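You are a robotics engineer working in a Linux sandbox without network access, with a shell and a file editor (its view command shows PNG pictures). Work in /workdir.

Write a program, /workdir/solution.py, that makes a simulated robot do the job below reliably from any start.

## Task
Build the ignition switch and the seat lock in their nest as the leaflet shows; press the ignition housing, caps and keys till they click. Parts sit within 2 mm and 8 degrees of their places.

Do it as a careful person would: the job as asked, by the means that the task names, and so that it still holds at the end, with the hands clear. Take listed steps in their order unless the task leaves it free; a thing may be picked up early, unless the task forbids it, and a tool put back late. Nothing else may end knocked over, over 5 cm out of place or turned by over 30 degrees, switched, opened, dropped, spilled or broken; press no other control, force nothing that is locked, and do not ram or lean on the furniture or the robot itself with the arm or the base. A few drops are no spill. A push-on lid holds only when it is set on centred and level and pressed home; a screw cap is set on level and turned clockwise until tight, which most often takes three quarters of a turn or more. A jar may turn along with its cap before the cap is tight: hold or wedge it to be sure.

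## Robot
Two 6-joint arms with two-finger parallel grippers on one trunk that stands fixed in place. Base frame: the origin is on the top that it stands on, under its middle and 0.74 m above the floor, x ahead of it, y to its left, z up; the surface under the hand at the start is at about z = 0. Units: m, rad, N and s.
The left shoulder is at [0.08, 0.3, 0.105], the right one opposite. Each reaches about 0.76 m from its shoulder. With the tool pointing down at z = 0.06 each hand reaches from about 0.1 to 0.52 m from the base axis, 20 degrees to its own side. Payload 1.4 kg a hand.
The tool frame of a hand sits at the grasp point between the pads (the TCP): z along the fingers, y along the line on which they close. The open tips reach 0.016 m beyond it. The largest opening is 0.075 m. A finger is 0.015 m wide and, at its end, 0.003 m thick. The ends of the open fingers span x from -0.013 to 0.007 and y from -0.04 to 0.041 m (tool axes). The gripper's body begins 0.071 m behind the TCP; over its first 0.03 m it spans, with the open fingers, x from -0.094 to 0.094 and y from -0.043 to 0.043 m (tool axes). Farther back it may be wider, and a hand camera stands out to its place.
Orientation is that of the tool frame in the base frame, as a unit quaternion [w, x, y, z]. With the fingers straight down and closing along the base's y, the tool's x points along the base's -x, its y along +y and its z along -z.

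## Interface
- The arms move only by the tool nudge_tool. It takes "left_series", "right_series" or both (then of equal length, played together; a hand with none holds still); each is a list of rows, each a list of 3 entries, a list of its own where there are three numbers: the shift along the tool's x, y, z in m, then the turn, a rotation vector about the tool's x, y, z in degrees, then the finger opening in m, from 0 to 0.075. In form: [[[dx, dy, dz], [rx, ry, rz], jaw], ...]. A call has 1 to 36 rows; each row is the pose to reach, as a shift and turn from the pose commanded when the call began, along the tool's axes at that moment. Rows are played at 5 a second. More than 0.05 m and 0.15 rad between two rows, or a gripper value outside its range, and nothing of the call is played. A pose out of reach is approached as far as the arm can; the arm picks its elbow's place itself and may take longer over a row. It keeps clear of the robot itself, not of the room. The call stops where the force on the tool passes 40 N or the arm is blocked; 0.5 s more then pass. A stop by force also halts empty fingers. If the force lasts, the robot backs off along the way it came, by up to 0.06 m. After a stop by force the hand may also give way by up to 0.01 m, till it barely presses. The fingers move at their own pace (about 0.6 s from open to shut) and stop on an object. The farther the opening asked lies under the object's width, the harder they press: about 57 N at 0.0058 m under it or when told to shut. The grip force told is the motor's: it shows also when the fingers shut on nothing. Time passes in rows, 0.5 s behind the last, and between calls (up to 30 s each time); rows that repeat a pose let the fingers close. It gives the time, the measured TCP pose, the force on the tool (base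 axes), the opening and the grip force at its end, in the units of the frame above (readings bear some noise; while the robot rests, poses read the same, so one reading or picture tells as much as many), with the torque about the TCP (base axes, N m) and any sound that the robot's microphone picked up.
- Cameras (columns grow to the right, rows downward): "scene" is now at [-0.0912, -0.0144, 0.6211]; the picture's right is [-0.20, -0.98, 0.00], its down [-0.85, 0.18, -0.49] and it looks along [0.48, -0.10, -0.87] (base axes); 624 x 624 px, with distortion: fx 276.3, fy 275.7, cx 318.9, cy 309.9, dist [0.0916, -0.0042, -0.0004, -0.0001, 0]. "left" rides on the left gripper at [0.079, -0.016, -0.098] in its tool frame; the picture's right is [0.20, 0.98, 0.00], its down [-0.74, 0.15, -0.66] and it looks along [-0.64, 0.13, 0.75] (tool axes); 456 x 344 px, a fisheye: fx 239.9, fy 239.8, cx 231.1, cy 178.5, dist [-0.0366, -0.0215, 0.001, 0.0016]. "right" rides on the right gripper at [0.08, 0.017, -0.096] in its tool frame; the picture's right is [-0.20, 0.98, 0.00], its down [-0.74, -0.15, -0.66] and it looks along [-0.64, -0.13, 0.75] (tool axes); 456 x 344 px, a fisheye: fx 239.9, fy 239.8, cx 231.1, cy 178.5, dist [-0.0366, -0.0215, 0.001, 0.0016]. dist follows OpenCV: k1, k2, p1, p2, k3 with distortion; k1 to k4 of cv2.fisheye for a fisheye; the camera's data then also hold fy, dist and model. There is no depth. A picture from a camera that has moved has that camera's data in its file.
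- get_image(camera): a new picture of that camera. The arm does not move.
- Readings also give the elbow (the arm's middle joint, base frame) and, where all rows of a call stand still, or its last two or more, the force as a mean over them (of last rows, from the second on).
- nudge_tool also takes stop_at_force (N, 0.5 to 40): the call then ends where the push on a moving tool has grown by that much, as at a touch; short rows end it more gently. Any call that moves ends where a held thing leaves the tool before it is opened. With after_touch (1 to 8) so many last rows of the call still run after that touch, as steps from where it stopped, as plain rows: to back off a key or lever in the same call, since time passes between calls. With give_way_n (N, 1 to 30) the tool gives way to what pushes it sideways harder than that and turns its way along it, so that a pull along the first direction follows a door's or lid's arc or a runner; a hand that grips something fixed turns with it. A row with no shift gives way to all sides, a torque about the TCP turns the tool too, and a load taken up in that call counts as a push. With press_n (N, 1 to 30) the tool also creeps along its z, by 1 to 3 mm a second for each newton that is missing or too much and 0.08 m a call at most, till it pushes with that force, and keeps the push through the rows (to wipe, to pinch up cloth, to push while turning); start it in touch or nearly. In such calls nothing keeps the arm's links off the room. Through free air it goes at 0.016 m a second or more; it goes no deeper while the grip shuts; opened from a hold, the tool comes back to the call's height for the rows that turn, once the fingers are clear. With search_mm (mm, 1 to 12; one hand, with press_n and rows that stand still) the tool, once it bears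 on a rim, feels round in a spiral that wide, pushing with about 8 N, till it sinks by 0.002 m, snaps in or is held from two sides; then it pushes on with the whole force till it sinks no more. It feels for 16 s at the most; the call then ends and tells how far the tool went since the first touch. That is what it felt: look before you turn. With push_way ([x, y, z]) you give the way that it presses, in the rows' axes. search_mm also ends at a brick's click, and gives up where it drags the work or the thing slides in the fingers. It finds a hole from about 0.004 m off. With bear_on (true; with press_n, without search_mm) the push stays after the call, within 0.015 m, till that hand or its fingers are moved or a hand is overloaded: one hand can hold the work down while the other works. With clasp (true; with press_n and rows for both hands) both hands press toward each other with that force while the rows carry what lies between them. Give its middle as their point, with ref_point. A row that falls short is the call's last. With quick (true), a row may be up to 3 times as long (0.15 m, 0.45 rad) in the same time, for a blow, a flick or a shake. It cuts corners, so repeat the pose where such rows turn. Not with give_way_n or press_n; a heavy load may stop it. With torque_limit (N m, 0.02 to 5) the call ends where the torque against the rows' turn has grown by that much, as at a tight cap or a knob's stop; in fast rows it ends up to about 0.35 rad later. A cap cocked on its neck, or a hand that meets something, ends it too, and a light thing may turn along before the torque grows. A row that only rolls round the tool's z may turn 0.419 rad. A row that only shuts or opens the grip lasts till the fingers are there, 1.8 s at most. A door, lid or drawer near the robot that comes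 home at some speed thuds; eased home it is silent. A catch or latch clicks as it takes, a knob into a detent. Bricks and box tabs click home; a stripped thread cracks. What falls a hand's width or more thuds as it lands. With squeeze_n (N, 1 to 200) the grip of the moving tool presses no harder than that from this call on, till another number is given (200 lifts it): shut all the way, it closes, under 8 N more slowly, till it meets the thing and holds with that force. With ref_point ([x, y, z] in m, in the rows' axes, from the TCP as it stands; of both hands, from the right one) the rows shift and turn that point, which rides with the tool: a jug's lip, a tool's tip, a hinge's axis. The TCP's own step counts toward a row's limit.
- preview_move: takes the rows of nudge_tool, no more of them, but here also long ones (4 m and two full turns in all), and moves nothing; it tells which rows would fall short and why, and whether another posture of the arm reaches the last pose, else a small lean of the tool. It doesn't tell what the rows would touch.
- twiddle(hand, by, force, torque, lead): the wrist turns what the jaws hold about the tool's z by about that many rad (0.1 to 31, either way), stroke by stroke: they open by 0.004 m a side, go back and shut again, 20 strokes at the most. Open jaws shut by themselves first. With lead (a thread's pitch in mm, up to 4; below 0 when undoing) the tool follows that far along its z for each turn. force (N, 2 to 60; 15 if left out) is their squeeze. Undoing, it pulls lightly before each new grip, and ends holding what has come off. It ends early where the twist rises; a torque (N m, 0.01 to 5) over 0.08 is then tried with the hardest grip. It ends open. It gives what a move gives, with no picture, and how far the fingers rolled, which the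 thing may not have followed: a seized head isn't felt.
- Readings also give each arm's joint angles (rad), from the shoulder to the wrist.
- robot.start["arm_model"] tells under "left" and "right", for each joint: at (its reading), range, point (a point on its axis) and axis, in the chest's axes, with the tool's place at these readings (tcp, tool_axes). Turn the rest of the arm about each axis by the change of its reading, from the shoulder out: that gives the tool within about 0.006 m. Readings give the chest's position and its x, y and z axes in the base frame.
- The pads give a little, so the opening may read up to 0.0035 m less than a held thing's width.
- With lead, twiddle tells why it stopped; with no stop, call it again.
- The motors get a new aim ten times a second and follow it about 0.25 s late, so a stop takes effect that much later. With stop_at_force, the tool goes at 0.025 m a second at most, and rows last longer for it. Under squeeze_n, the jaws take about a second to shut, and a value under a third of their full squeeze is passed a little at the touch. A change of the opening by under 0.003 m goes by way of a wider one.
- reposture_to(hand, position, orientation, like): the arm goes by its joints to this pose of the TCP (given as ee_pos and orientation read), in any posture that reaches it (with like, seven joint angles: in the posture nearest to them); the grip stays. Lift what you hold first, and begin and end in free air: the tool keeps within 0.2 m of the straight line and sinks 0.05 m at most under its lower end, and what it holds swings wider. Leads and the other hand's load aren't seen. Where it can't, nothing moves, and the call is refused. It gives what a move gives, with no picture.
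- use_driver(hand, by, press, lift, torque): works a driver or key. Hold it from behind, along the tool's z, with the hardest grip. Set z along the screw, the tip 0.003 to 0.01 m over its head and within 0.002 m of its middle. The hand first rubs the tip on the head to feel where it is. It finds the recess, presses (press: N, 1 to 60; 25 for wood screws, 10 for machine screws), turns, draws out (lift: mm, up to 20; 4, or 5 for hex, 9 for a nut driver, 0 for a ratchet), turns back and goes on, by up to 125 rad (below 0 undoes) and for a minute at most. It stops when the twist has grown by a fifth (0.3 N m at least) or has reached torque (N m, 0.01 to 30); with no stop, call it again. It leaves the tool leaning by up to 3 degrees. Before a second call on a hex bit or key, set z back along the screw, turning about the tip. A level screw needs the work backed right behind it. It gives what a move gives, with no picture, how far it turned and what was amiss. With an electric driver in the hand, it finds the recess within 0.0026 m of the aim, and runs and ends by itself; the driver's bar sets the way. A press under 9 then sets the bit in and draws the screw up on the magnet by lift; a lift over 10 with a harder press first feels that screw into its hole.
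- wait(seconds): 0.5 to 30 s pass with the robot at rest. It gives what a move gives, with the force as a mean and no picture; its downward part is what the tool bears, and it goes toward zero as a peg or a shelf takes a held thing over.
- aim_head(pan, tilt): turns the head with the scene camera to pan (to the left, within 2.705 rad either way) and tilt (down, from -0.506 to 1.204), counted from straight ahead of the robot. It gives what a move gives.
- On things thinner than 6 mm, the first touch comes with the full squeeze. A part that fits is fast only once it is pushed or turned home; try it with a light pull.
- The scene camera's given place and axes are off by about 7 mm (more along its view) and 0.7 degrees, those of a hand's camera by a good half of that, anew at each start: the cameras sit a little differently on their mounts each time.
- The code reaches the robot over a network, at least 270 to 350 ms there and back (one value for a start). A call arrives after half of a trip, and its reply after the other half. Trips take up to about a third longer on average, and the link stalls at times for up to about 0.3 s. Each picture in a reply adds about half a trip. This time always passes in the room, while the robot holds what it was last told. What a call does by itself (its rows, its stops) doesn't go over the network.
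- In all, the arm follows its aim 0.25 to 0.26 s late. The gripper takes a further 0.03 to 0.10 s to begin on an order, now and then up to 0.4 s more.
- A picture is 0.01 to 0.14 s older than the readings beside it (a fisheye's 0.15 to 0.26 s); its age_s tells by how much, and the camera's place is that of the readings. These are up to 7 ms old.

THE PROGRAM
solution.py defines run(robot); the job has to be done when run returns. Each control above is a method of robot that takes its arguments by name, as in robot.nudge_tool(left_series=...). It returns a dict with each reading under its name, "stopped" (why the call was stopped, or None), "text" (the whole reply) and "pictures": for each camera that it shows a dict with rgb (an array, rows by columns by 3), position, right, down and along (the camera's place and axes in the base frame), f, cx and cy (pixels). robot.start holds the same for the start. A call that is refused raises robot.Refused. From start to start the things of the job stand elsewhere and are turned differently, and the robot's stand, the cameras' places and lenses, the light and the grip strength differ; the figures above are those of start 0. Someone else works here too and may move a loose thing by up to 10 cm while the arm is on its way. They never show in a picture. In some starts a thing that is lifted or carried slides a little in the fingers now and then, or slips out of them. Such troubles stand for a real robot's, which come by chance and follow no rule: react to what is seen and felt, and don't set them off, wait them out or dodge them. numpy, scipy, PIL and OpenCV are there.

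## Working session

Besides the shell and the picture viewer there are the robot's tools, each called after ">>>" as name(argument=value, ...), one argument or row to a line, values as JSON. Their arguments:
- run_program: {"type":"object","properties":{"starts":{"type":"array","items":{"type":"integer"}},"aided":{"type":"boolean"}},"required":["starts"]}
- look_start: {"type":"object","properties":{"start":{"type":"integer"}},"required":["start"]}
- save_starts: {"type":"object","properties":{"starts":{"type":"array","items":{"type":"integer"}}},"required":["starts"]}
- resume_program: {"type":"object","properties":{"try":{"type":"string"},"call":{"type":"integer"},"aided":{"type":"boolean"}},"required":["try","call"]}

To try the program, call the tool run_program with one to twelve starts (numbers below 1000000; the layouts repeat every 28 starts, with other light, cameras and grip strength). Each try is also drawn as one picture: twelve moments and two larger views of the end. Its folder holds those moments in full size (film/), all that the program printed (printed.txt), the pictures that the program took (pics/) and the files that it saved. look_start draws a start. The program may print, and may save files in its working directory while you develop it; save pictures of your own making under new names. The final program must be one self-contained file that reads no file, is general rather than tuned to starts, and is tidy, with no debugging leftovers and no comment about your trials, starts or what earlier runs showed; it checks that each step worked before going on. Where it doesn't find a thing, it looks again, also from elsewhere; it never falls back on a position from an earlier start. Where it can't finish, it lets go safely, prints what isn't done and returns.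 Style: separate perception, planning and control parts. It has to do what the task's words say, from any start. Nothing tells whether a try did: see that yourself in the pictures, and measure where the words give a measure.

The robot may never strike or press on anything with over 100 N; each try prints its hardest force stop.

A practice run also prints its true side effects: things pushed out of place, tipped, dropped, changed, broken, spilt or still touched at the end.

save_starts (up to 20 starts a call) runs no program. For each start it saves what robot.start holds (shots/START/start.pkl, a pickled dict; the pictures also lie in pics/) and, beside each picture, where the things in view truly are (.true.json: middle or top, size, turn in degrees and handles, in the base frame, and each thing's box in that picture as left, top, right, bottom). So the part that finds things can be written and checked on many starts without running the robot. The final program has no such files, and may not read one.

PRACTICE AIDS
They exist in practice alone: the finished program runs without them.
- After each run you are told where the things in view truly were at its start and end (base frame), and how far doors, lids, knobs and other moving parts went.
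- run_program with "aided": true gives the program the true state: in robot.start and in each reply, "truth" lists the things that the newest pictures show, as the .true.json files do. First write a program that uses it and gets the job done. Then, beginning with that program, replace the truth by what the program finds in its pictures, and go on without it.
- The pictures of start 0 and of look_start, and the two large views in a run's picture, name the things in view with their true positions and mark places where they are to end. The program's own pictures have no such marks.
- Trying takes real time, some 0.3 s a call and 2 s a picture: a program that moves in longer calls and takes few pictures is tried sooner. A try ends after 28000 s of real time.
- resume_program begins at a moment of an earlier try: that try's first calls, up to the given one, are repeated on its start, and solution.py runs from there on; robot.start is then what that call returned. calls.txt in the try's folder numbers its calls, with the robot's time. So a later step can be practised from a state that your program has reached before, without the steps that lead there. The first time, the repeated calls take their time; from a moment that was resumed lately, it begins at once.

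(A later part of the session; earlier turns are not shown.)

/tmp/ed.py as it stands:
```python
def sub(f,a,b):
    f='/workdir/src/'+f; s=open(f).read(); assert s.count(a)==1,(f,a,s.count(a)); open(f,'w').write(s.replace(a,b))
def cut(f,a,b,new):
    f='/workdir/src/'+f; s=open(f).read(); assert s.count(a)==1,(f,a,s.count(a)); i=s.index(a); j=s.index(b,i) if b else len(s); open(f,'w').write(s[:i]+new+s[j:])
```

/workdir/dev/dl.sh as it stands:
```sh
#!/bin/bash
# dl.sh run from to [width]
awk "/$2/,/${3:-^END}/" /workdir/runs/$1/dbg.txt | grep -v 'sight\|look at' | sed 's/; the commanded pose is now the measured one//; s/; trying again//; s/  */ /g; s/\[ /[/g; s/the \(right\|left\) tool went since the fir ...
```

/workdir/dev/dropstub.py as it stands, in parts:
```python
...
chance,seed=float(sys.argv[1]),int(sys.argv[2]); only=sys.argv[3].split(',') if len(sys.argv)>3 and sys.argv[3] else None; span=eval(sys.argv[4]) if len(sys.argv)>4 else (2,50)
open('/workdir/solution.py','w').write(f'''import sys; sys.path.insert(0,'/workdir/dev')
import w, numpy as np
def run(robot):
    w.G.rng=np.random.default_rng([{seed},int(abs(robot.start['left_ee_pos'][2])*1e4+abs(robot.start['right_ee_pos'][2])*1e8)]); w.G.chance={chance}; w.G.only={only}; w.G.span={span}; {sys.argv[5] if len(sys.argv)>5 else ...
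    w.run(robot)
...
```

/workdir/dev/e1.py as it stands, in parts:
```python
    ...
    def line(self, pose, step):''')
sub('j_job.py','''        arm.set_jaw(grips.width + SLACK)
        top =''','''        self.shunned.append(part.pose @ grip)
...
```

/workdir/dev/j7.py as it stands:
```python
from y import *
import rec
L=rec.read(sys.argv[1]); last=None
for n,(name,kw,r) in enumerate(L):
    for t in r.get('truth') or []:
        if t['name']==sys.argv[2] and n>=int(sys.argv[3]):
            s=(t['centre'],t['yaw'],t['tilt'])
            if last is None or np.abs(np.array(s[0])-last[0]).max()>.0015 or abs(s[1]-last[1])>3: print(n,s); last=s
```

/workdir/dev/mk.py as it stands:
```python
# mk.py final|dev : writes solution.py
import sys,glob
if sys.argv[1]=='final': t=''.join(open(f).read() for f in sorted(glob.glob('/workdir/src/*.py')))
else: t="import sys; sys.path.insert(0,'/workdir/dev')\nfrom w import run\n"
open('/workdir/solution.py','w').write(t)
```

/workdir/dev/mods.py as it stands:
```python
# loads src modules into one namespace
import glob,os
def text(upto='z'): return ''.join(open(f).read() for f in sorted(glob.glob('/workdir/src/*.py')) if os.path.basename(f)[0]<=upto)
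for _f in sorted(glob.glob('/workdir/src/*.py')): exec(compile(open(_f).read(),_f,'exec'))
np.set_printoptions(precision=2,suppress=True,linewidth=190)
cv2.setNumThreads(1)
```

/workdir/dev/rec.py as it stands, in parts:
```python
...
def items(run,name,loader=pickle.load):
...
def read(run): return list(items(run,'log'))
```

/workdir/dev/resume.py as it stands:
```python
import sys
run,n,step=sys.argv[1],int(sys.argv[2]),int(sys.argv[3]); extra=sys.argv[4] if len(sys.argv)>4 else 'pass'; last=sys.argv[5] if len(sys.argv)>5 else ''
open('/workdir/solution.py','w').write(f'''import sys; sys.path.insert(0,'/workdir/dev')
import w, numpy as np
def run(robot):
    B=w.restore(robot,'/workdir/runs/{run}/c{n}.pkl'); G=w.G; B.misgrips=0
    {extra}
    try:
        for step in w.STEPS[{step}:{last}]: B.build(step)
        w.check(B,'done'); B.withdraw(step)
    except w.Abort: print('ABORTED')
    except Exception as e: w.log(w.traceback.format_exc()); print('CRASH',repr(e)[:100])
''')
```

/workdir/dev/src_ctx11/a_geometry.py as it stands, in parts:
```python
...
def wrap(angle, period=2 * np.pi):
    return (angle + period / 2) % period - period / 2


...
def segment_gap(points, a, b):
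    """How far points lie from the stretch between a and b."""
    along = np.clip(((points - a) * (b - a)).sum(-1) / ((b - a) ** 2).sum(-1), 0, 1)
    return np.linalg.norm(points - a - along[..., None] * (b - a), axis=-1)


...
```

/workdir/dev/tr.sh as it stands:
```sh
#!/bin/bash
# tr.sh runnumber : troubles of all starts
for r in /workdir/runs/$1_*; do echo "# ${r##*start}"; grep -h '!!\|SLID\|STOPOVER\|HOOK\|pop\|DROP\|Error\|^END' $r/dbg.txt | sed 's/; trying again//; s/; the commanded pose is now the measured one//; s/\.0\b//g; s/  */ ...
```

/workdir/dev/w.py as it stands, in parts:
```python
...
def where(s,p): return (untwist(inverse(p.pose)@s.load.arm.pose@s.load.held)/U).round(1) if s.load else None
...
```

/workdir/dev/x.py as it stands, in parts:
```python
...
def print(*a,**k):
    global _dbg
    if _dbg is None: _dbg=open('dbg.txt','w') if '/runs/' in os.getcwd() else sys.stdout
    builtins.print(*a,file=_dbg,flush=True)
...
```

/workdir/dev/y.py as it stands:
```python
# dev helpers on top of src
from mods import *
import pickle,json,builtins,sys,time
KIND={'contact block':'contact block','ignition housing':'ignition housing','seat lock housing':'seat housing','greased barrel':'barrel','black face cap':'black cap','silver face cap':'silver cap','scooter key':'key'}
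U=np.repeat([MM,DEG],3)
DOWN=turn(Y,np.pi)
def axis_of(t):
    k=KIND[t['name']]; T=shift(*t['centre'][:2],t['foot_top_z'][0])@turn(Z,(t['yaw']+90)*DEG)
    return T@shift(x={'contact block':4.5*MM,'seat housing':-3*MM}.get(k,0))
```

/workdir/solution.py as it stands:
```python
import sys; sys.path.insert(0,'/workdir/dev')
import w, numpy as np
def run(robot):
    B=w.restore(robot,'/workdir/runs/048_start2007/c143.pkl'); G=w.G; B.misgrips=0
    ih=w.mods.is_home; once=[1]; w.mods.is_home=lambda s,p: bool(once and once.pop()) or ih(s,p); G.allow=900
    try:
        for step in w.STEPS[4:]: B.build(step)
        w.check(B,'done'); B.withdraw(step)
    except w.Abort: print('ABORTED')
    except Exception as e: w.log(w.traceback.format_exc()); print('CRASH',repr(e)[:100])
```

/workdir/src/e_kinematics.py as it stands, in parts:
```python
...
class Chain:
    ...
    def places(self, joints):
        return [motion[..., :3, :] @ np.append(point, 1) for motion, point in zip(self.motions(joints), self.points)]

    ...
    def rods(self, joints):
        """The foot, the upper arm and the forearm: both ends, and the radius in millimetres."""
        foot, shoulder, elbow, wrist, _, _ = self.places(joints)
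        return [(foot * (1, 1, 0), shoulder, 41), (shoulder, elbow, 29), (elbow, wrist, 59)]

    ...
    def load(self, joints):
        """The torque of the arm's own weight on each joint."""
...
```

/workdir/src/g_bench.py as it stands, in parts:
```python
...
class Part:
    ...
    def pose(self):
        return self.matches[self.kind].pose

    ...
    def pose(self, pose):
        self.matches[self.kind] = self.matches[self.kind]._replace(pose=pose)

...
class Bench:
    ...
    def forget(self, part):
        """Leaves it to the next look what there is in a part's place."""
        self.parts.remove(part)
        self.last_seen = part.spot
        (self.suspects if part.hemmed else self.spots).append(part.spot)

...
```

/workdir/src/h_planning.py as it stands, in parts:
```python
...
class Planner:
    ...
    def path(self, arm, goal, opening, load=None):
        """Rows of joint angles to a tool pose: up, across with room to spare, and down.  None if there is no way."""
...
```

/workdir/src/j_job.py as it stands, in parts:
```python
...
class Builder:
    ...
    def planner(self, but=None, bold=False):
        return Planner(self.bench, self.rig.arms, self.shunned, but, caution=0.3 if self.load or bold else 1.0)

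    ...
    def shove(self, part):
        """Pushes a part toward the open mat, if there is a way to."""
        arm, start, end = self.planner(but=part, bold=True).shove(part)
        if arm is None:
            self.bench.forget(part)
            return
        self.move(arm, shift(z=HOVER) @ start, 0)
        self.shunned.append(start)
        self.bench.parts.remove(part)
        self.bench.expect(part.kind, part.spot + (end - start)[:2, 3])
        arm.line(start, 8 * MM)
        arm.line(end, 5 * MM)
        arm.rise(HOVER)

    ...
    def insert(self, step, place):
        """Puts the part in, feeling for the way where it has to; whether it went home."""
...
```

```bash
cd /workdir; dev/dl.sh 048_start2007 '== silver' '== ignition key' 150 | grep -v 'in hand\|pinpoint'; cd dev; export OMP_NUM_THREADS=1; python j7.py 049_start2007 'silver face cap' 0;  python j7.py 048_start2007 'silver face cap' 0 | head -3; cd ../runs/049_start2007; ls pics | grep png | tr '\n' ' '; sed -n '88,125p' ../../src/e_kinematics.py; grep -n -B3 -A12 'BALLS =' ../../src/e_kinematics.py
```

```text
== silver cap call 206 429s
 [208 436s] {'right hand out of reach, approached as far as the arm can': "row 9 (row 9: the arm would meet the robot's body; short by 0.014 m and 0.0
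!! silver cap: the right arm fell short [209 438s]
 examine #212 [-170. -418.] d 37 silver 0.77 {err [0.2 -1.5 -1.1] yaw -7 tilt 0/0}
 examine #214 [-170. -419.] d 66 silver 0.42 {err [-1.6 -0.6 -0.3] yaw -7 tilt 0/0}
 grip right cost 13.7 lean -30 > -30 454s
 [217 457s] {'right hand out of reach, approached as far as the arm can': "row 4 (row 4: the arm would meet the robot's body; short by 0.003 m and 0.0
!! silver cap: the right arm fell short [218 459s]
 examine #221 [-172. -419.] d 39 silver 0.61 {err [-0.5 -0.4 -0.4] yaw -7 tilt 0/0}
 grip right cost 17.3 lean -30 > -30 462s
 [226 470s] {'right hand out of reach, approached as far as the arm can': "row 1 (row 1: the arm would meet the robot's body; short by 0.005 m and 0.0
 [227 472s] {'right hand out of reach, approached as far as the arm can': "row 7 (row 7: the arm would meet the robot's body; short by 0.008 m and 0.0
!! silver cap: the right arm fell short [227 472s]
 examine #230 [-170. -419.] d 52 silver 0.57 {err [-0.5 -0.7 -0.7] yaw -7 tilt 0/0}
 grip right cost 21.7 lean -30 > -30 476s
 taken #239 open 23.1 0.69 [-0.3 -0.6 0.1 -1.1 0.2 0. ] {err [0.4 -1.2 0.1] yaw -2 tilt 10/3}
 taken #241 open 23.1 0.68 [0.1 0.9 -0.1 3.3 -0.8 -5.4] {err [-0.8 -1. -0. ] yaw -7 tilt 7/4}
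 aligned [0.3 0.2 12.3 1.5 0. 0.1] 524s
 [259 531s] stopped in row 2 (right hand): it sank and bears again, or is held from two sides {'went': [-0.0012, -0.0003, -0.0013], 'heard': 'snap'}
 inserted True [-1.7 -0.3 0. 0. 2. 0.8] 532s
== ignition key call 262 535s
0 ([0.128, -0.27, 0.008], -98.0, 0)
0 ([0.165, -0.179, 0.008], -94.0, 0)
31 ([0.128, -0.27, 0.008], -98.0, 0)
240 ([0.132, -0.272, 0.049], -98.0, 4)
176_left.png 179_left.png 182_left.png 185_left.png 187_left.png 190_left.png 194_left.png 198_left.png 203_left.png 207_left.png 212_left.png 216_right.png 219_left.png 222_left.png 224_left.png 228_left.png 231_left.png 234_left.png 239_left.png 242_left.png 253_right.png 256_right.png 258_right.png 264_right.png 267_right.png 272_right.png 275_right.png 280_right.png 285_right.png 287_right.png 290_scene.png 292_left.png 295_right.png 297_right.png 300_scene.png 302_right.png     def read(self, reply):
        """The joint angles, sharpened by the finer reading of the tool's place."""
        joints = np.array(reply[f"{self.hand}_joint angles"])[self.real]
        pose, jacobian = self.jacobian(joints)
        lever = jacobian[:3]
        miss = np.array(reply[f"{self.hand}_ee_pos"]) - pose[:3, 3]
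        return joints + lever.T @ np.linalg.solve(lever @ lever.T + 0.06 * np.eye(3), miss)

    def rods(self, joints):
        """The foot, the upper arm and the forearm: both ends, and the radius in millimetres."""
        foot, shoulder, elbow, wrist, _, _ = self.places(joints)
        return [(foot * (1, 1, 0), shoulder, 41), (shoulder, elbow, 29), (elbow, wrist, 59)]

    def clearance(self, joints, opening, rods):
        """How far the arm stays from itself, the head's pole, the feet and other rods, in many postures."""
        _, _, elbow, wrist, pivot, hand = self.places(joints)
        mirror = (1, np.sign(self.points[0, 1]), 1)
        middles = (self.BALLS[:, :3] * MM + np.outer(self.BALLS[:, 4], Y) * opening) * mirror
        middles = np.insert(middles, 3, 1, axis=1) @ np.swapaxes(self.pose(joints)[:, :3], 1, 2)
        forearm = np.linspace(wrist, elbow, 6)[1:4]
        middles = np.concatenate([np.swapaxes(middles, 0, 1), [hand, pivot, wrist], forearm])
        radii = np.append(self.BALLS[:, 3], (30, 60, 30, 34, 34, 34))[:, None] * MM
        gaps = [segment_gap(middles[:count], a, b) - radii[:count] - radius * MM
                for group, count in ((self.rods(joints)[:2], -len(forearm)), (self.POLE + rods, None))
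                for a, b, radius in group]
        low, high, rounding = self.PLATE
        balls = np.where(Y, np.abs(middles), middles)[:len(self.BALLS)]
        gaps.append(np.linalg.norm(balls - np.clip(balls, low, high), axis=2) - radii[:len(balls)] - rounding * MM)
        return np.concatenate(gaps).min(0)

    def hulls(self, joints, margin):
        """Convex pieces that enclose the arm and its open hand, with a margin in millimetres."""
        pose, (foot, shoulder, elbow, wrist, _, hand), _ = self.forward(joints)
        links = ((foot, shoulder, 45), (shoulder, elbow, 40), (elbow, wrist, 70), (wrist, hand, 45))
        parts = hulls_of([Body(SHAPES["gripper"], pose), Body(finger_shape(WIDE_OPEN), pose)])
        return ([grown([a, b], (radius + margin) * MM) for a, b, radius in links]
                + [grown(hull, margin * MM) for hull in parts])

14-    MASSES = np.array([0.1, 1.4, 1.0, 0.45, 0.4, 0.8])
15-
16-    # What the robot keeps apart, in millimetres.  Balls on the left hand: middle, radius, and share in the opening.
17:    BALLS = np.array([(5, 24, 12, 12, 0.5), (5, -24, 12, 12, -0.5), (-8, 29, -56, 28, 0.5), (-8, -29, -56, 28, -0.5),
18-                      (-77, 45, -64, 29, 0), (-77, -45, -64, 29, 0), (-46, 0, -110, 43, 0), (-41, -24, -207, 34, 0),
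19-                      (87, -19, -108, 22, 0), (62, -6, -125, 24, 0)])
20-    POLE = [(np.array([29, 0, 0]) * MM, np.array([0, 0, 81]) * MM, 26),
21-            (np.array([0, 0, 81]) * MM, np.array([-182, 0, 624]) * MM, 14)]
22-    PLATE = np.array([12, 208, -50]) * MM, np.array([80, 400, 38]) * MM, 8      # the left foot: corners and rounding
23-
24-    def __init__(self, start, hand):
25-        model = start["arm_model"][hand]
26-        chest = frame(np.array(start["chest axes"]).T, start["chest position"])
27-        self.hand = hand
28-        self.real = [i for i, axis in enumerate(model["axis"]) if any(axis)]
29-        self.rest = np.array(model["at"])[self.real]
```

```bash
cd /workdir/dev; export OMP_NUM_THREADS=1; cat > /tmp/q4.py <<'E'
import sys; sys.path.insert(0,'/workdir/dev')
from y import *
import rec,pickle
B,_,_=pickle.load(open('/workdir/runs/048_start2007/c143.pkl','rb'))
ch=B.rig.arms[1].chain
def parts(self,joints,opening):
    joints=joints[None]
    _, _, elbow, wrist, pivot, hand = self.places(joints)
    mirror = (1, np.sign(self.points[0, 1]), 1)
    middles = (self.BALLS[:, :3] * MM + np.outer(self.BALLS[:, 4], Y) * opening) * mirror
    middles = np.insert(middles, 3, 1, axis=1) @ np.swapaxes(self.pose(joints)[:, :3], 1, 2)
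    middles = np.concatenate([np.swapaxes(middles, 0, 1), [hand, pivot, wrist]])
    radii = np.append(self.BALLS[:, 3], (30, 60, 30))[:, None] * MM
    out=[]
    for nm,(a,b,r) in zip(('foot','upper'),self.rods(joints)[:2]):
        g=(segment_gap(middles,a,b)-radii-r*MM)[:,0]; out+=[(round(v/MM,1),nm,i) for i,v in enumerate(g)]
    low, high, rounding = self.PLATE
    balls = np.where(Y, np.abs(middles), middles)[:len(self.BALLS)]
    g=(np.linalg.norm(balls - np.clip(balls, low, high), axis=2) - radii[:len(balls)] - rounding * MM)[:,0]; out+=[(round(v/MM,1),'plate',i) for i,v in enumerate(g)]
    return [(float(a),b,c) for a,b,c in sorted(out)[:4]]
for run in ('048_start2007','049_start2007'):
    for n,(name,kw,r) in enumerate(rec.read(run)):
        k=[k for k in r if 'out of reach' in k]
        if k and 'right' in k[0]:
            j=ch.read(r); print(n,len(kw['right_series']),r[k[0]][:7],r[k[0]][-32:],j.round(2),(np.array(r['right_ee_pos'])*1e3).round(),round(r['right_opening']*1e3),parts(ch,j,r['right_opening']))
E
python /tmp/q4.py | sed 's/  */ /g'
```

```text
208 10 row 9 ( y; short by 0.014 m and 0.0 rad) [ 0.51 -0.03 2.28 1.44 1.67 0.24] [ 131. -266. 78.] 42 [(13.6, 'foot', 0), (14.1, 'upper', 8), (15.5, 'plate', 1), (20.6, 'foot', 1)]
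217 5 row 4 ( y; short by 0.003 m and 0.0 rad) [0.5 0.05 2.38 1.26 1.67 0.22] [ 129. -271. 40.] 36 [(4.4, 'upper', 8), (5.2, 'plate', 1), (16.2, 'foot', 0), (16.8, 'upper', 9)]
226 3 row 1 ( short by 0.005 m and 0.017 rad) [0.5 0.08 2.39 1.21 1.66 0.22] [ 131. -268. 29.] 36 [(6.2, 'upper', 8), (7.2, 'plate', 1), (18.0, 'upper', 9), (18.1, 'foot', 0)]
227 14 row 7 ( short by 0.008 m and 0.017 rad) [0.5 0.06 2.4 1.24 1.66 0.23] [ 128. -269. 35.] 36 [(4.2, 'plate', 1), (5.1, 'upper', 8), (15.2, 'foot', 0), (16.5, 'upper', 9)]
66 12 row 11 y; short by 0.015 m and 0.0 rad) [ 0.5 -0.03 2.28 1.44 1.66 0.23] [ 130. -268. 79.] 42 [(12.5, 'upper', 8), (12.8, 'foot', 0), (15.7, 'plate', 1), (18.8, 'foot', 1)]
76 13 row 12 short by 0.006 m and 0.052 rad) [ 0.5 -0.06 2.33 1.37 1.67 0.22] [ 131. -270. 67.] 42 [(7.0, 'upper', 8), (9.6, 'plate', 1), (16.5, 'foot', 0), (19.2, 'foot', 1)]
84 17 row 16 short by 0.011 m and 0.087 rad) [ 0.5 -0.08 2.31 1.39 1.65 0.22] [ 132. -265. 71.] 42 [(10.5, 'upper', 8), (13.8, 'plate', 1), (14.8, 'foot', 0), (23.9, 'upper', 9)]
96 4 row 2 ( y; short by 0.009 m and 0.0 rad) [0.49 0.08 2.39 1.22 1.66 0.22] [ 130. -269. 31.] 36 [(5.7, 'upper', 8), (7.1, 'plate', 1), (17.5, 'upper', 9), (17.9, 'foot', 0)]
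97 17 row 7 ( short by 0.006 m and 0.017 rad) [0.51 0.06 2.39 1.25 1.66 0.22] [ 127. -268. 36.] 36 [(3.2, 'plate', 1), (5.2, 'upper', 8), (14.2, 'foot', 0), (16.6, 'upper', 9)]
116 16 row 15 short by 0.006 m and 0.052 rad) [ 0.49 -0.05 2.32 1.37 1.66 0.21] [ 133. -268. 66.] 42 [(7.6, 'upper', 8), (10.8, 'plate', 1), (17.1, 'foot', 0), (21.7, 'foot', 1)]
```

```bash
cd /tmp; python - <<'E'
from ed import *
sub('j_job.py','''        """Pushes a part toward the open mat, if there is a way to."""
        arm, start, end = self.planner(but=part, bold=True).shove(part)
        if arm is None:
            self.bench.forget(part)
            return
''','''        """Pushes a part toward the open mat.  If there is no way to, all grips on it get another chance."""
        arm, start, end = self.planner(but=part, bold=True).shove(part)
        if arm is None:
            self.bench.forget(part)
            for arm in self.rig.arms:
                arm.stops.clear()
            return
''')
E
cd /workdir; ls runs/049_start2007/*.pkl; head -3 runs/049_start2007/calls.txt; python dev/resume.py 049_start2007 207 6 "G.allow=1500; G.most=30"
```

```text
runs/049_start2007/c143.pkl
runs/049_start2007/c184.pkl
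runs/049_start2007/c207.pkl
runs/049_start2007/c261.pkl
1 3.9 s nudge_tool
2 6.0 s nudge_tool
3 6.4 s get_image
```

>>> resume_program(
  try="049_start2007",
  call=207,
  aided=true,
)

```text
start 2007: the program ran to its end; ended at 862 s after 201 calls; force stops 0; side effects: none; picture: runs/050_start2007/film.png
truly, at the start (base frame, m): contact block middle [0.213, 0.036, 0.01], turned 105.0 degrees; seat lock housing middle [0.409, 0.089, 0.015], turned -110.0 degrees; greased barrel middle [0.317, 0.475, 0.017], turned 171.0 degrees; ignition housing middle [0.206, 0.201, 0.015], turned 102.0 degrees; black face cap middle [0.15, 0.176, 0.008], turned -34.0 degrees; silver face cap middle [0.165, -0.179, 0.008], turned -94.0 degrees; scooter key middle [0.333, -0.081, 0.031], turned -90.0 degrees; scooter key middle [0.333, -0.123, 0.031], turned -90.0 degrees; leaflet middle [0.569, 0.169, 0.133], turned -90.0 degrees; stock carton middle [0.66, -0.32, 0.045], turned -94.0 degrees; stock carton middle [0.65, 0.63, 0.045], turned -84.0 degrees
truly, at the end (base frame, m): contact block middle [0.293, 0.18, 0.016], turned -89.0 degrees; seat lock housing middle [0.301, 0.106, 0.021], turned -90.0 degrees; greased barrel middle [0.298, 0.18, 0.04], turned 88.0 degrees; greased barrel middle [0.298, 0.107, 0.026], turned -93.0 degrees; ignition housing middle [0.298, 0.18, 0.035], turned 89.0 degrees; black face cap middle [0.298, 0.18, 0.051], turned -49.0 degrees; silver face cap middle [0.298, 0.106, 0.037], turned -89.0 degrees; scooter key middle [0.299, 0.18, 0.056], turned -90.0 degrees; scooter key middle [0.299, 0.106, 0.042], turned 90.0 degrees; stock carton middle [0.66, -0.32, 0.045], turned -94.0 degrees
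```

```bash
cd /workdir; dev/dl.sh 050_start2007 '== silver' '== ignition key' 120 | grep -v 'in hand\|pinpoint\|taken\|out of reach'
```

```text
== silver cap call 207 434s
!! silver cap: the right arm fell short [210 443s]
 examine #213 [-170. -418.] d 38 silver 0.78 {err [0.2 -1.3 -1. ] yaw -7 tilt 0/0}
 examine #215 [-170. -419.] d 51 silver 0.54 {err [-0.9 -0.9 -0.9] yaw -7 tilt 0/0}
!! silver cap: the silver cap could not be gripped where it lay [215 451s]
!! the right arm fell short [217 457s]
 examine #220 [-171. -419.] d 19 silver 0.88 {err [-2.2 -0.5 -1.1] yaw -7 tilt 0/0}
!! silver cap: the silver cap could not be gripped where it lay [220 461s]
 examine #222 [-172. -418.] d 32 silver 0.76 {err [-0.9 -0.7 -0.5] yaw -7 tilt 0/0}
 examine #224 [-171. -419.] d 37 silver 0.80 {err [0.5 -0.8 -1.3] yaw -7 tilt 0/0}
 examine #226 [-170. -419.] d 68 silver 0.44 {err [-2.1 -0.2 0.5] yaw -7 tilt 0/0}
 grip right cost 13.0 lean -30 > -30 480s
 aligned [-0.8 1.7 12.1 -0.2 0.7 0.2] 536s
 [262 555s] {'went': [-0.0008, 0.0011, -0.0044]}
 inserted False [-2.7 -1.7 0.6 -2.5 5. 0.9] 558s
!! silver cap: the silver cap does not go home [264 558s]
 aligned [-1.2 0.2 13.2 1.6 -0.3 -0.2] 568s
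 [272 587s] {'went': [0.0001, 0.0008, -0.0006]}
 inserted False [-5.3 -4. 4.6 -2.2 5.5 0.8] 590s
!! silver cap: the silver cap does not go home [274 590s]
 aligned [0.4 0.5 2.5 2.7 0.4 -0.1] 603s
 lowered True [-0.7 0.5 1.1 0. 0.2 -0.4]
 in nest #286 0.84 False [-0.1 0.1 -24.8 0.1 -0.4 1.1] {err [-0.2 0.1 -1.3] yaw 2 tilt 0/0}
 in nest #288 0.88 True [0.2 -0. -23.7 0.5 0.1 -4.1] {err [0.2 -0.4 -0.2] yaw -3 tilt 1/0}
 in nest #291 0.91 False [0.1 -0.1 -17.8 0.3 0.5 -34.5] {err [-0.8 -0.3 1.2] yaw 11 tilt 1/3}
 in nest #293 0.97 True [0.3 0. -18.1 -0.9 1.1 -45. ] {err [-0.3 0.1 0.9] yaw -0 tilt 1/3}
== seat lock barrel call 293 631s
 end 1.5 facing 0.9
 examine #296 [-151. -301.] d 77 silver 0.66 barrel 0.17 {err [-3. -1.9 1. ] yaw -2 tilt 0/0}
 grip left cost 1.6 lean -0 > 0 651s
 aligned [0.5 0.5 25.2 0.4 -0.1 -0.1] 669s
 lowered True [0.6 0. 0.7 0.1 -0. 0.2]
 inserted True [0.6 0. 0.7 0.1 -0. 0.2] 673s
 in nest #316 0.94 True [0. -0.1 -0.6 0.4 0. -3. ] {err [0. -0.2 -0.6] yaw 0 tilt 0/0}
 end 1.1 facing 0.9
 examine #318 [-152. -301.] d 77 silver 0.69 {err [-2.8 -0.9 0.7] yaw -2 tilt 0/0}
 end 1.1 facing 0.9
 grip left cost 1.1 lean 0 > 0 681s
 end 1.2 facing 0.9
 aligned [-1. 0.8 14.5 0. 0.2 -0. ] 710s
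 [337 729s] {'went': [0.0002, 0.0005, -0.0003]}
 inserted False [-0.9 0.5 5.1 -1.3 -0.4 -0.1] 733s
!! silver cap: the silver cap does not go home [339 733s]
 aligned [0. -0.2 15.1 0.1 -0.2 -0.2] 755s
 [355 762s] stopped in row 2 (left hand): it sank and bears again, or is held from two sides {'went': [-0.0002, -0.0001,
 inserted True [-0.2 -0.5 0.3 0.2 -0.5 -0.2] 763s
== ignition key call 358 766s
```

```bash
cd /workdir; python dev/mk.py dev
```

```text
(no output)
```

>>> run_program(
  starts=[2012,2013,2014,2015,2016,2017,2018,2019,2020,2021,2022,2023],
  aided=true,
)

```text
start 2012: the program ran to its end; ended at 448 s after 237 calls; force stops 0; side effects: none; picture: runs/051_start2012/film.png
truly, at the start (base frame, m): contact block middle [0.207, 0.116, 0.01], turned -76.0 degrees; seat lock housing middle [0.098, 0.012, 0.015], turned -91.0 degrees; greased barrel middle [0.255, 0.152, 0.017], turned 84.0 degrees; greased barrel middle [0.283, 0.319, 0.017], turned 49.0 degrees; ignition housing middle [0.351, 0.013, 0.015], turned 180.0 degrees; black face cap middle [0.353, 0.286, 0.008], turned 178.0 degrees; silver face cap middle [0.312, -0.193, 0.008], turned -100.0 degrees; scooter key middle [0.283, -0.281, 0.031], turned -90.0 degrees; scooter key middle [0.283, -0.323, 0.031], turned -90.0 degrees; leaflet middle [0.504, -0.082, 0.133], turned -90.0 degrees; stock carton middle [0.6, 0.43, 0.045], turned -84.0 degrees; stock carton middle [0.61, -0.52, 0.045], turned -94.0 degrees
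truly, at the end (base frame, m): contact block middle [0.243, -0.02, 0.016], turned -90.0 degrees; seat lock housing middle [0.251, -0.094, 0.021], turned -90.0 degrees; ignition housing middle [0.248, -0.02, 0.035], turned 90.0 degrees; black face cap middle [0.248, -0.02, 0.051], turned 119.0 degrees; silver face cap middle [0.248, -0.094, 0.037], turned -90.0 degrees; scooter key middle [0.248, -0.02, 0.056], turned -91.0 degrees; scooter key middle [0.247, -0.094, 0.042], turned -91.0 degrees; stock carton middle [0.6, 0.43, 0.045], turned -84.0 degrees; stock carton middle [0.61, -0.52, 0.045], turned -94.0 degrees

start 2013: the program ran to its end; ended at 528 s after 251 calls; force stops 0; side effects: none; picture: runs/051_start2013/film.png
truly, at the start (base frame, m): contact block middle [0.4, -0.178, 0.01], turned -23.0 degrees; seat lock housing middle [0.146, -0.023, 0.015], turned 94.0 degrees; greased barrel middle [0.33, 0.165, 0.017], turned -161.0 degrees; greased barrel middle [0.34, 0.279, 0.017], turned -130.0 degrees; ignition housing middle [0.43, -0.029, 0.015], turned 58.0 degrees; black face cap middle [0.251, 0.175, 0.008], turned 75.0 degrees; silver face cap middle [0.416, -0.239, 0.008], turned 84.0 degrees; scooter key middle [0.333, -0.231, 0.031], turned -90.0 degrees; scooter key middle [0.333, -0.273, 0.031], turned -90.0 degrees; leaflet middle [0.592, -0.038, 0.133], turned -86.0 degrees; stock carton middle [0.65, 0.48, 0.045], turned -84.0 degrees; stock carton middle [0.66, -0.47, 0.045], turned -94.0 degrees
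truly, at the end (base frame, m): contact block middle [0.294, 0.03, 0.016], turned -91.0 degrees; seat lock housing middle [0.301, -0.044, 0.021], turned -90.0 degrees; greased barrel middle [0.298, -0.045, 0.026], turned 92.0 degrees; ignition housing middle [0.298, 0.03, 0.035], turned 91.0 degrees; black face cap middle [0.298, 0.03, 0.051], turned 165.0 degrees; silver face cap middle [0.298, -0.044, 0.037], turned 159.0 degrees; scooter key middle [0.298, -0.045, 0.042], turned -90.0 degrees; scooter key middle [0.299, 0.03, 0.056], turned -91.0 degrees; stock carton middle [0.65, 0.48, 0.045], turned -84.0 degrees

start 2014: the program ran to its end; ended at 452 s after 230 calls; force stops 0; side effects: none; picture: runs/051_start2014/film.png
truly, at the start (base frame, m): contact block middle [0.367, 0.039, 0.01], turned 170.0 degrees; seat lock housing middle [0.115, -0.155, 0.015], turned -71.0 degrees; greased barrel middle [0.327, 0.21, 0.017], turned -67.0 degrees; greased barrel middle [0.132, 0.227, 0.017], turned -150.0 degrees; ignition housing middle [0.43, -0.008, 0.015], turned -62.0 degrees; black face cap middle [0.26, 0.151, 0.008], turned -41.0 degrees; silver face cap middle [0.19, -0.093, 0.008], turned -8.0 degrees; scooter key middle [0.333, -0.231, 0.031], turned -90.0 degrees; scooter key middle [0.333, -0.273, 0.031], turned -90.0 degrees; leaflet middle [0.585, -0.04, 0.133], turned -92.0 degrees; stock carton middle [0.66, -0.47, 0.045], turned -94.0 degrees; stock carton middle [0.65, 0.48, 0.045], turned -84.0 degrees
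truly, at the end (base frame, m): contact block middle [0.293, 0.03, 0.016], turned -89.0 degrees; seat lock housing middle [0.301, -0.044, 0.021], turned -90.0 degrees; greased barrel middle [0.298, -0.044, 0.026], turned 93.0 degrees; ignition housing middle [0.298, 0.03, 0.035], turned -90.0 degrees; black face cap middle [0.298, 0.03, 0.051], turned -56.0 degrees; silver face cap middle [0.298, -0.044, 0.037], turned -23.0 degrees; scooter key middle [0.297, -0.044, 0.042], turned -90.0 degrees; scooter key middle [0.297, 0.03, 0.056], turned -90.0 degrees

start 2015: the program ran to its end; ended at 547 s after 257 calls; force stops 0; side effects: none; picture: runs/051_start2015/film.png
truly, at the start (base frame, m): contact block middle [0.448, 0.425, 0.01], turned -98.0 degrees; seat lock housing middle [0.339, -0.098, 0.015], turned 83.0 degrees; greased barrel middle [0.477, 0.316, 0.017], turned 26.0 degrees; greased barrel middle [0.256, 0.223, 0.017], turned -71.0 degrees; ignition housing middle [0.193, 0.147, 0.015], turned 148.0 degrees; black face cap middle [0.36, 0.198, 0.008], turned -9.0 degrees; silver face cap middle [0.172, -0.232, 0.008], turned -157.0 degrees; scooter key middle [0.333, -0.181, 0.031], turned -90.0 degrees; scooter key middle [0.333, -0.223, 0.031], turned -90.0 degrees; leaflet middle [0.559, 0.068, 0.133], turned -82.0 degrees; stock carton middle [0.66, -0.42, 0.045], turned -94.0 degrees; stock carton middle [0.65, 0.53, 0.045], turned -84.0 degrees
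truly, at the end (base frame, m): contact block middle [0.293, 0.08, 0.016], turned -90.0 degrees; seat lock housing middle [0.301, 0.006, 0.021], turned -90.0 degrees; greased barrel middle [0.298, 0.006, 0.026], turned 91.0 degrees; ignition housing middle [0.298, 0.08, 0.035], turned -90.0 degrees; black face cap middle [0.298, 0.08, 0.051], turned 62.0 degrees; silver face cap middle [0.298, 0.006, 0.037], turned -37.0 degrees; scooter key middle [0.298, 0.006, 0.042], turned -91.0 degrees; scooter key middle [0.299, 0.08, 0.056], turned 90.0 degrees; stock carton middle [0.66, -0.42, 0.045], turned -94.0 degrees

start 2016: the program ran to its end; ended at 449 s after 239 calls; force stops 0; side effects: none; picture: runs/051_start2016/film.png
truly, at the start (base frame, m): contact block middle [0.387, -0.18, 0.01], turned 18.0 degrees; seat lock housing middle [0.256, -0.431, 0.015], turned -177.0 degrees; greased barrel middle [0.188, 0.0, 0.017], turned 46.0 degrees; greased barrel middle [0.369, -0.058, 0.017], turned 121.0 degrees; ignition housing middle [0.177, 0.218, 0.015], turned -167.0 degrees; black face cap middle [0.34, 0.027, 0.008], turned 103.0 degrees; silver face cap middle [0.324, -0.226, 0.008], turned 14.0 degrees; scooter key middle [0.333, -0.331, 0.031], turned -90.0 degrees; scooter key middle [0.333, -0.373, 0.031], turned -90.0 degrees; stock carton middle [0.65, 0.38, 0.045], turned -84.0 degrees; leaflet middle [0.585, -0.039, 0.133], turned -90.0 degrees; stock carton middle [0.66, -0.57, 0.045], turned -94.0 degrees
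truly, at the end (base frame, m): contact block middle [0.293, -0.07, 0.016], turned -90.0 degrees; seat lock housing middle [0.301, -0.144, 0.021], turned -90.0 degrees; greased barrel middle [0.298, -0.145, 0.026], turned 91.0 degrees; greased barrel middle [0.298, -0.07, 0.04], turned 91.0 degrees; ignition housing middle [0.298, -0.07, 0.035], turned 90.0 degrees; black face cap middle [0.298, -0.07, 0.051], turned 58.0 degrees; silver face cap middle [0.298, -0.144, 0.037], turned 30.0 degrees; scooter key middle [0.297, -0.07, 0.056], turned -90.0 degrees; scooter key middle [0.297, -0.145, 0.042], turned -90.0 degrees; stock carton middle [0.65, 0.38, 0.045], turned -84.0 degrees

start 2017: the program ran to its end; ended at 553 s after 279 calls; force stops 0; side effects: none; picture: runs/051_start2017/film.png
truly, at the start (base frame, m): contact block middle [0.371, -0.154, 0.01], turned -11.0 degrees; seat lock housing middle [0.413, 0.061, 0.015], turned -157.0 degrees; greased barrel middle [0.304, 0.293, 0.017], turned 76.0 degrees; greased barrel middle [0.458, 0.24, 0.017], turned -153.0 degrees; ignition housing middle [0.297, 0.123, 0.015], turned 72.0 degrees; black face cap middle [0.298, 0.202, 0.008], turned -147.0 degrees; silver face cap middle [0.183, 0.077, 0.008], turned -50.0 degrees; scooter key middle [0.333, -0.281, 0.031], turned -90.0 degrees; scooter key middle [0.333, -0.323, 0.031], turned -90.0 degrees; stock carton middle [0.65, 0.43, 0.045], turned -84.0 degrees; leaflet middle [0.592, -0.029, 0.133], turned -99.0 degrees; stock carton middle [0.66, -0.52, 0.045], turned -94.0 degrees
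truly, at the end (base frame, m): contact block middle [0.294, -0.02, 0.016], turned -90.0 degrees; seat lock housing middle [0.301, -0.094, 0.021], turned -90.0 degrees; greased barrel middle [0.298, -0.094, 0.026], turned -87.0 degrees; ignition housing middle [0.298, -0.02, 0.035], turned 90.0 degrees; black face cap middle [0.298, -0.02, 0.051], turned -72.0 degrees; silver face cap middle [0.298, -0.094, 0.037], turned -80.0 degrees; scooter key middle [0.299, -0.02, 0.056], turned -91.0 degrees; scooter key middle [0.297, -0.094, 0.042], turned -90.0 degrees; stock carton middle [0.65, 0.43, 0.045], turned -84.0 degrees

start 2018: the program ran to its end; ended at 538 s after 262 calls; force stops 0; side effects: none; picture: runs/051_start2018/film.png
truly, at the start (base frame, m): contact block middle [0.128, -0.039, 0.01], turned 64.0 degrees; seat lock housing middle [0.37, -0.18, 0.015], turned -51.0 degrees; greased barrel middle [0.014, 0.177, 0.017], turned -120.0 degrees; greased barrel middle [0.389, 0.05, 0.017], turned 139.0 degrees; ignition housing middle [0.165, 0.129, 0.015], turned 80.0 degrees; black face cap middle [0.278, -0.111, 0.008], turned -128.0 degrees; silver face cap middle [0.271, 0.152, 0.008], turned 87.0 degrees; scooter key middle [0.283, -0.231, 0.031], turned -90.0 degrees; scooter key middle [0.283, -0.273, 0.031], turned -90.0 degrees; stock carton middle [0.6, 0.48, 0.045], turned -84.0 degrees; stock carton middle [0.61, -0.47, 0.045], turned -94.0 degrees; leaflet middle [0.549, 0.045, 0.133], turned -85.0 degrees
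truly, at the end (base frame, m): contact block middle [0.243, 0.03, 0.016], turned -91.0 degrees; seat lock housing middle [0.251, -0.044, 0.021], turned -90.0 degrees; greased barrel middle [0.248, 0.03, 0.04], turned 83.0 degrees; ignition housing middle [0.248, 0.03, 0.035], turned 91.0 degrees; black face cap middle [0.248, 0.03, 0.051], turned -127.0 degrees; silver face cap middle [0.248, -0.044, 0.037], turned 57.0 degrees; scooter key middle [0.247, -0.043, 0.042], turned -90.0 degrees; scooter key middle [0.249, 0.03, 0.056], turned 90.0 degrees; stock carton middle [0.6, 0.48, 0.045], turned -84.0 degrees; stock carton middle [0.61, -0.47, 0.045], turned -94.0 degrees

start 2019: the program ran to its end; ended at 472 s after 239 calls; force stops 0; side effects: none; picture: runs/051_start2019/film.png
truly, at the start (base frame, m): contact block middle [0.287, 0.284, 0.01], turned 173.0 degrees; seat lock housing middle [0.166, 0.048, 0.015], turned -179.0 degrees; greased barrel middle [0.336, 0.079, 0.017], turned 47.0 degrees; greased barrel middle [0.315, 0.192, 0.017], turned -34.0 degrees; ignition housing middle [0.198, 0.107, 0.015], turned -29.0 degrees; black face cap middle [0.399, -0.028, 0.008], turned 63.0 degrees; silver face cap middle [0.436, 0.115, 0.008], turned -92.0 degrees; scooter key middle [0.333, -0.281, 0.031], turned -90.0 degrees; scooter key middle [0.333, -0.323, 0.031], turned -90.0 degrees; stock carton middle [0.65, 0.43, 0.045], turned -84.0 degrees; leaflet middle [0.585, 0.004, 0.133], turned -88.0 degrees; stock carton middle [0.66, -0.52, 0.045], turned -94.0 degrees
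truly, at the end (base frame, m): contact block middle [0.293, -0.02, 0.016], turned -90.0 degrees; seat lock housing middle [0.301, -0.094, 0.021], turned -89.0 degrees; greased barrel middle [0.298, -0.02, 0.04], turned -89.0 degrees; ignition housing middle [0.298, -0.02, 0.035], turned -91.0 degrees; black face cap middle [0.298, -0.02, 0.051], turned 63.0 degrees; silver face cap middle [0.298, -0.094, 0.037], turned 13.0 degrees; scooter key middle [0.297, -0.02, 0.056], turned -90.0 degrees; scooter key middle [0.297, -0.094, 0.042], turned -91.0 degrees; stock carton middle [0.65, 0.43, 0.045], turned -84.0 degrees

start 2020: the program ran to its end; ended at 611 s after 290 calls; force stops 0; side effects: none; picture: runs/051_start2020/film.png
truly, at the start (base frame, m): contact block middle [0.227, 0.129, 0.01], turned 43.0 degrees; seat lock housing middle [0.356, 0.103, 0.015], turned -157.0 degrees; greased barrel middle [0.134, -0.07, 0.017], turned 54.0 degrees; greased barrel middle [0.397, 0.216, 0.017], turned -166.0 degrees; ignition housing middle [0.285, 0.32, 0.015], turned -119.0 degrees; black face cap middle [0.343, -0.206, 0.008], turned 158.0 degrees; silver face cap middle [0.135, -0.009, 0.008], turned 30.0 degrees; scooter key middle [0.333, -0.281, 0.031], turned -90.0 degrees; scooter key middle [0.333, -0.323, 0.031], turned -90.0 degrees; stock carton middle [0.65, 0.43, 0.045], turned -84.0 degrees; leaflet middle [0.56, -0.016, 0.133], turned -96.0 degrees; stock carton middle [0.66, -0.52, 0.045], turned -94.0 degrees
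truly, at the end (base frame, m): contact block middle [0.293, -0.02, 0.016], turned -89.0 degrees; seat lock housing middle [0.301, -0.094, 0.021], turned -90.0 degrees; greased barrel middle [0.298, -0.02, 0.04], turned 90.0 degrees; greased barrel middle [0.298, -0.094, 0.026], turned 91.0 degrees; ignition housing middle [0.298, -0.02, 0.035], turned 89.0 degrees; black face cap middle [0.298, -0.02, 0.051], turned -172.0 degrees; silver face cap middle [0.298, -0.094, 0.037], turned 46.0 degrees; scooter key middle [0.297, -0.02, 0.056], turned -91.0 degrees; scooter key middle [0.297, -0.094, 0.042], turned -90.0 degrees; stock carton middle [0.65, 0.43, 0.045], turned -84.0 degrees

start 2021: the program ran to its end; ended at 425 s after 225 calls; force stops 0; side effects: none; picture: runs/051_start2021/film.png
truly, at the start (base frame, m): contact block middle [0.378, -0.264, 0.01], turned -165.0 degrees; seat lock housing middle [0.174, -0.127, 0.015], turned 11.0 degrees; greased barrel middle [0.354, 0.017, 0.017], turned 121.0 degrees; greased barrel middle [0.432, 0.209, 0.017], turned 61.0 degrees; ignition housing middle [0.092, -0.066, 0.015], turned 175.0 degrees; black face cap middle [0.14, 0.038, 0.008], turned 42.0 degrees; silver face cap middle [0.398, -0.066, 0.008], turned -31.0 degrees; scooter key middle [0.333, -0.331, 0.031], turned -90.0 degrees; scooter key middle [0.333, -0.373, 0.031], turned -90.0 degrees; leaflet middle [0.597, -0.167, 0.133], turned -94.0 degrees; stock carton middle [0.65, 0.38, 0.045], turned -84.0 degrees; stock carton middle [0.66, -0.57, 0.045], turned -94.0 degrees
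truly, at the end (base frame, m): contact block middle [0.293, -0.07, 0.016], turned -90.0 degrees; seat lock housing middle [0.301, -0.144, 0.021], turned -91.0 degrees; greased barrel middle [0.298, -0.07, 0.04], turned 92.0 degrees; greased barrel middle [0.298, -0.144, 0.026], turned 89.0 degrees; ignition housing middle [0.298, -0.07, 0.035], turned -90.0 degrees; black face cap middle [0.298, -0.07, 0.051], turned 13.0 degrees; silver face cap middle [0.298, -0.144, 0.037], turned -15.0 degrees; scooter key middle [0.297, -0.07, 0.056], turned -91.0 degrees; scooter key middle [0.297, -0.144, 0.042], turned -90.0 degrees; stock carton middle [0.65, 0.38, 0.045], turned -84.0 degrees

start 2022: the program ran to its end; ended at 479 s after 240 calls; force stops 0; side effects: none; picture: runs/051_start2022/film.png
truly, at the start (base frame, m): contact block middle [0.134, 0.078, 0.01], turned -177.0 degrees; seat lock housing middle [0.255, -0.213, 0.015], turned -14.0 degrees; greased barrel middle [0.376, 0.14, 0.017], turned -4.0 degrees; greased barrel middle [0.41, 0.043, 0.017], turned -101.0 degrees; ignition housing middle [0.238, 0.136, 0.015], turned 95.0 degrees; black face cap middle [0.348, -0.076, 0.008], turned 16.0 degrees; silver face cap middle [0.418, -0.048, 0.008], turned -149.0 degrees; scooter key middle [0.333, -0.181, 0.031], turned -90.0 degrees; scooter key middle [0.333, -0.223, 0.031], turned -90.0 degrees; leaflet middle [0.57, 0.113, 0.133], turned -95.0 degrees; stock carton middle [0.66, -0.42, 0.045], turned -94.0 degrees; stock carton middle [0.65, 0.53, 0.045], turned -84.0 degrees
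truly, at the end (base frame, m): contact block middle [0.294, 0.08, 0.016], turned -89.0 degrees; seat lock housing middle [0.301, 0.006, 0.021], turned -90.0 degrees; greased barrel middle [0.298, 0.007, 0.026], turned -90.0 degrees; ignition housing middle [0.298, 0.08, 0.035], turned 90.0 degrees; black face cap middle [0.298, 0.08, 0.051], turned 106.0 degrees; silver face cap middle [0.298, 0.006, 0.037], turned -179.0 degrees; scooter key middle [0.297, 0.007, 0.042], turned -90.0 degrees; scooter key middle [0.299, 0.08, 0.056], turned 90.0 degrees; stock carton middle [0.66, -0.42, 0.045], turned -94.0 degrees

start 2023: the program ran to its end; ended at 464 s after 236 calls; force stops 0; side effects: none; picture: runs/051_start2023/film.png
truly, at the start (base frame, m): contact block middle [0.468, 0.202, 0.01], turned 67.0 degrees; seat lock housing middle [0.319, -0.384, 0.015], turned -35.0 degrees; greased barrel middle [0.11, 0.031, 0.017], turned -136.0 degrees; greased barrel middle [0.34, 0.102, 0.017], turned -65.0 degrees; ignition housing middle [0.375, -0.183, 0.015], turned 54.0 degrees; black face cap middle [0.19, 0.292, 0.008], turned 78.0 degrees; silver face cap middle [0.189, 0.024, 0.008], turned 155.0 degrees; scooter key middle [0.333, -0.281, 0.031], turned -90.0 degrees; scooter key middle [0.333, -0.323, 0.031], turned -90.0 degrees; leaflet middle [0.54, -0.118, 0.133], turned -85.0 degrees; stock carton middle [0.65, 0.43, 0.045], turned -84.0 degrees; stock carton middle [0.66, -0.52, 0.045], turned -94.0 degrees
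truly, at the end (base frame, m): contact block middle [0.293, -0.02, 0.016], turned -90.0 degrees; seat lock housing middle [0.301, -0.094, 0.021], turned -90.0 degrees; greased barrel middle [0.298, -0.094, 0.026], turned -89.0 degrees; greased barrel middle [0.298, -0.019, 0.04], turned -90.0 degrees; ignition housing middle [0.298, -0.02, 0.035], turned 90.0 degrees; black face cap middle [0.298, -0.02, 0.051], turned 48.0 degrees; silver face cap middle [0.298, -0.094, 0.037], turned 124.0 degrees; scooter key middle [0.297, -0.019, 0.056], turned -91.0 degrees; scooter key middle [0.297, -0.094, 0.042], turned -91.0 degrees; stock carton middle [0.65, 0.43, 0.045], turned -84.0 degrees
```

```bash
cd /workdir; dev/tr.sh 051 | tr '\n' ' ' | sed 's/# 2/\n2/g'
```

```text
2012 END 448s 
2013 END 527s 
2014 END 452s 
2015  in hand #163 0.08 SLID open 5.6 [ 0.4 0.1 25.8 0.2 5.9 -0. ] {err [-0.2 0.3 13.9] yaw -1 tilt 6/0} T [-0.1 0.4 52.2] !! black cap: stopped in row 1 (left hand): the held thing left the tool [165 360s] END 546s 
2016  in hand #113 0.78 SLID open 20.7 [ 0.6 0.1 -2.2 0. -0.5 2.2] {err [-0. -0.5 0.3] yaw -1 tilt 0/0} T [-2. -1.9 14.3] END 449s 
2017  in hand #108 0.39 SLID open 20.3 [ 1. 1.4 16.1 -0.2 -2.8 -10.7] {err [ 9.9 4.7 -10.8] yaw 162 tilt 3/2} T [-1.9 -0.3 21.5] END 553s 
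2018 END 538s 
2019 END 472s 
2020 !! seat lock housing: the seat lock housing does not go home [114 266s] !! seat lock housing: the seat lock housing does not go home [127 301s] !! seat lock housing: the grip on the seat housing has the wrong width [147 340s] END 610s 
2021 END 425s 
2022 END 479s 
2023 END 464s 
```

```bash
cd /workdir/dev; export OMP_NUM_THREADS=1; cat > k17.py <<'E'
# yaw history of each barrel over the nest, for those that end more than 3 degrees off
import sys,glob,os,re
from y import *
import rec
for d in sorted(sum((glob.glob('/workdir/runs/%s_*'%a) for a in sys.argv[1:]),[])):
    L=rec.read(os.path.basename(d))
    key=max([t['centre'] for t in L[0][2]['truth'] if t['name']=='scooter key'],key=lambda c:c[1]); nest=np.array([key[0]-.035,key[1]+.229,0])
    H={32:[],-42:[]}
    for n,(name,kw,r) in enumerate(L):
        for t in r.get('truth') or []:
            p=(np.array(t['centre'])-nest)*1000
            for y in H:
                if t['name']=='greased barrel' and np.hypot(p[0],p[1]-y)<8:
                    e=(int(round(p[2])),int(wrap(t['yaw']-90,180)))
                    if not H[y] or H[y][-1][2]!=e[1] or abs(H[y][-1][1]-e[0])>1 and e[0]<(46 if y>0 else 32): H[y].append((n,*e))
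    for y,h in H.items():
        if h and abs(h[-1][2])>3:
            seen=[m for m in re.findall(r'in nest #(\d+) \S+ (\w)\w+ \[.*?(\S+) *\]',open(d+'/dbg.txt').read()) if h[0][0]<int(m[0])<h[0][0]+22]
            print(d[-4:],y,' '.join('%d:z%d/%d'%e for e in h),'seen',[(m[0],m[1],round(float(wrap(float(m[2]),180)))) for m in seen])
E
python k17.py 036 043 051
```

```text
1066 32 162:z81/-2 164:z68/-4 167:z61/-3 168:z44/-4 169:z40/-8 346:z40/-7 seen [('171', 'T', -8)]
1067 -42 138:z68/2 140:z53/3 141:z54/4 152:z57/3 156:z51/4 159:z47/3 160:z30/3 161:z26/3 219:z26/4 seen []
1068 32 116:z80/-2 118:z67/-4 127:z66/-5 128:z70/-4 131:z45/-5 132:z40/-4 seen [('134', 'T', -4)]
1072 32 117:z78/-4 119:z67/-3 123:z60/-5 124:z44/-5 125:z40/-6 217:z40/-5 218:z40/-4 seen [('127', 'T', -6)]
1077 -42 132:z67/-3 134:z52/-2 139:z29/-2 140:z26/-4 seen [('142', 'T', -6)]
1079 -42 182:z66/-2 184:z56/-4 188:z44/-3 189:z29/-3 190:z26/-5 seen [('192', 'T', -4)]
1080 32 136:z81/4 142:z70/3 143:z65/2 144:z70/3 146:z57/2 147:z42/2 148:z40/4 seen [('150', 'T', 3)]
1084 -42 134:z65/-3 138:z46/-4 139:z29/-5 140:z26/-4 seen [('142', 'T', -3)]
2018 32 136:z80/2 138:z70/3 142:z60/4 143:z45/4 144:z40/-8 238:z40/-7 seen [('146', 'T', -8)]
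2019 -42 138:z70/3 140:z69/2 148:z45/4 149:z28/4 150:z26/4 seen [('152', 'T', 4)]
```

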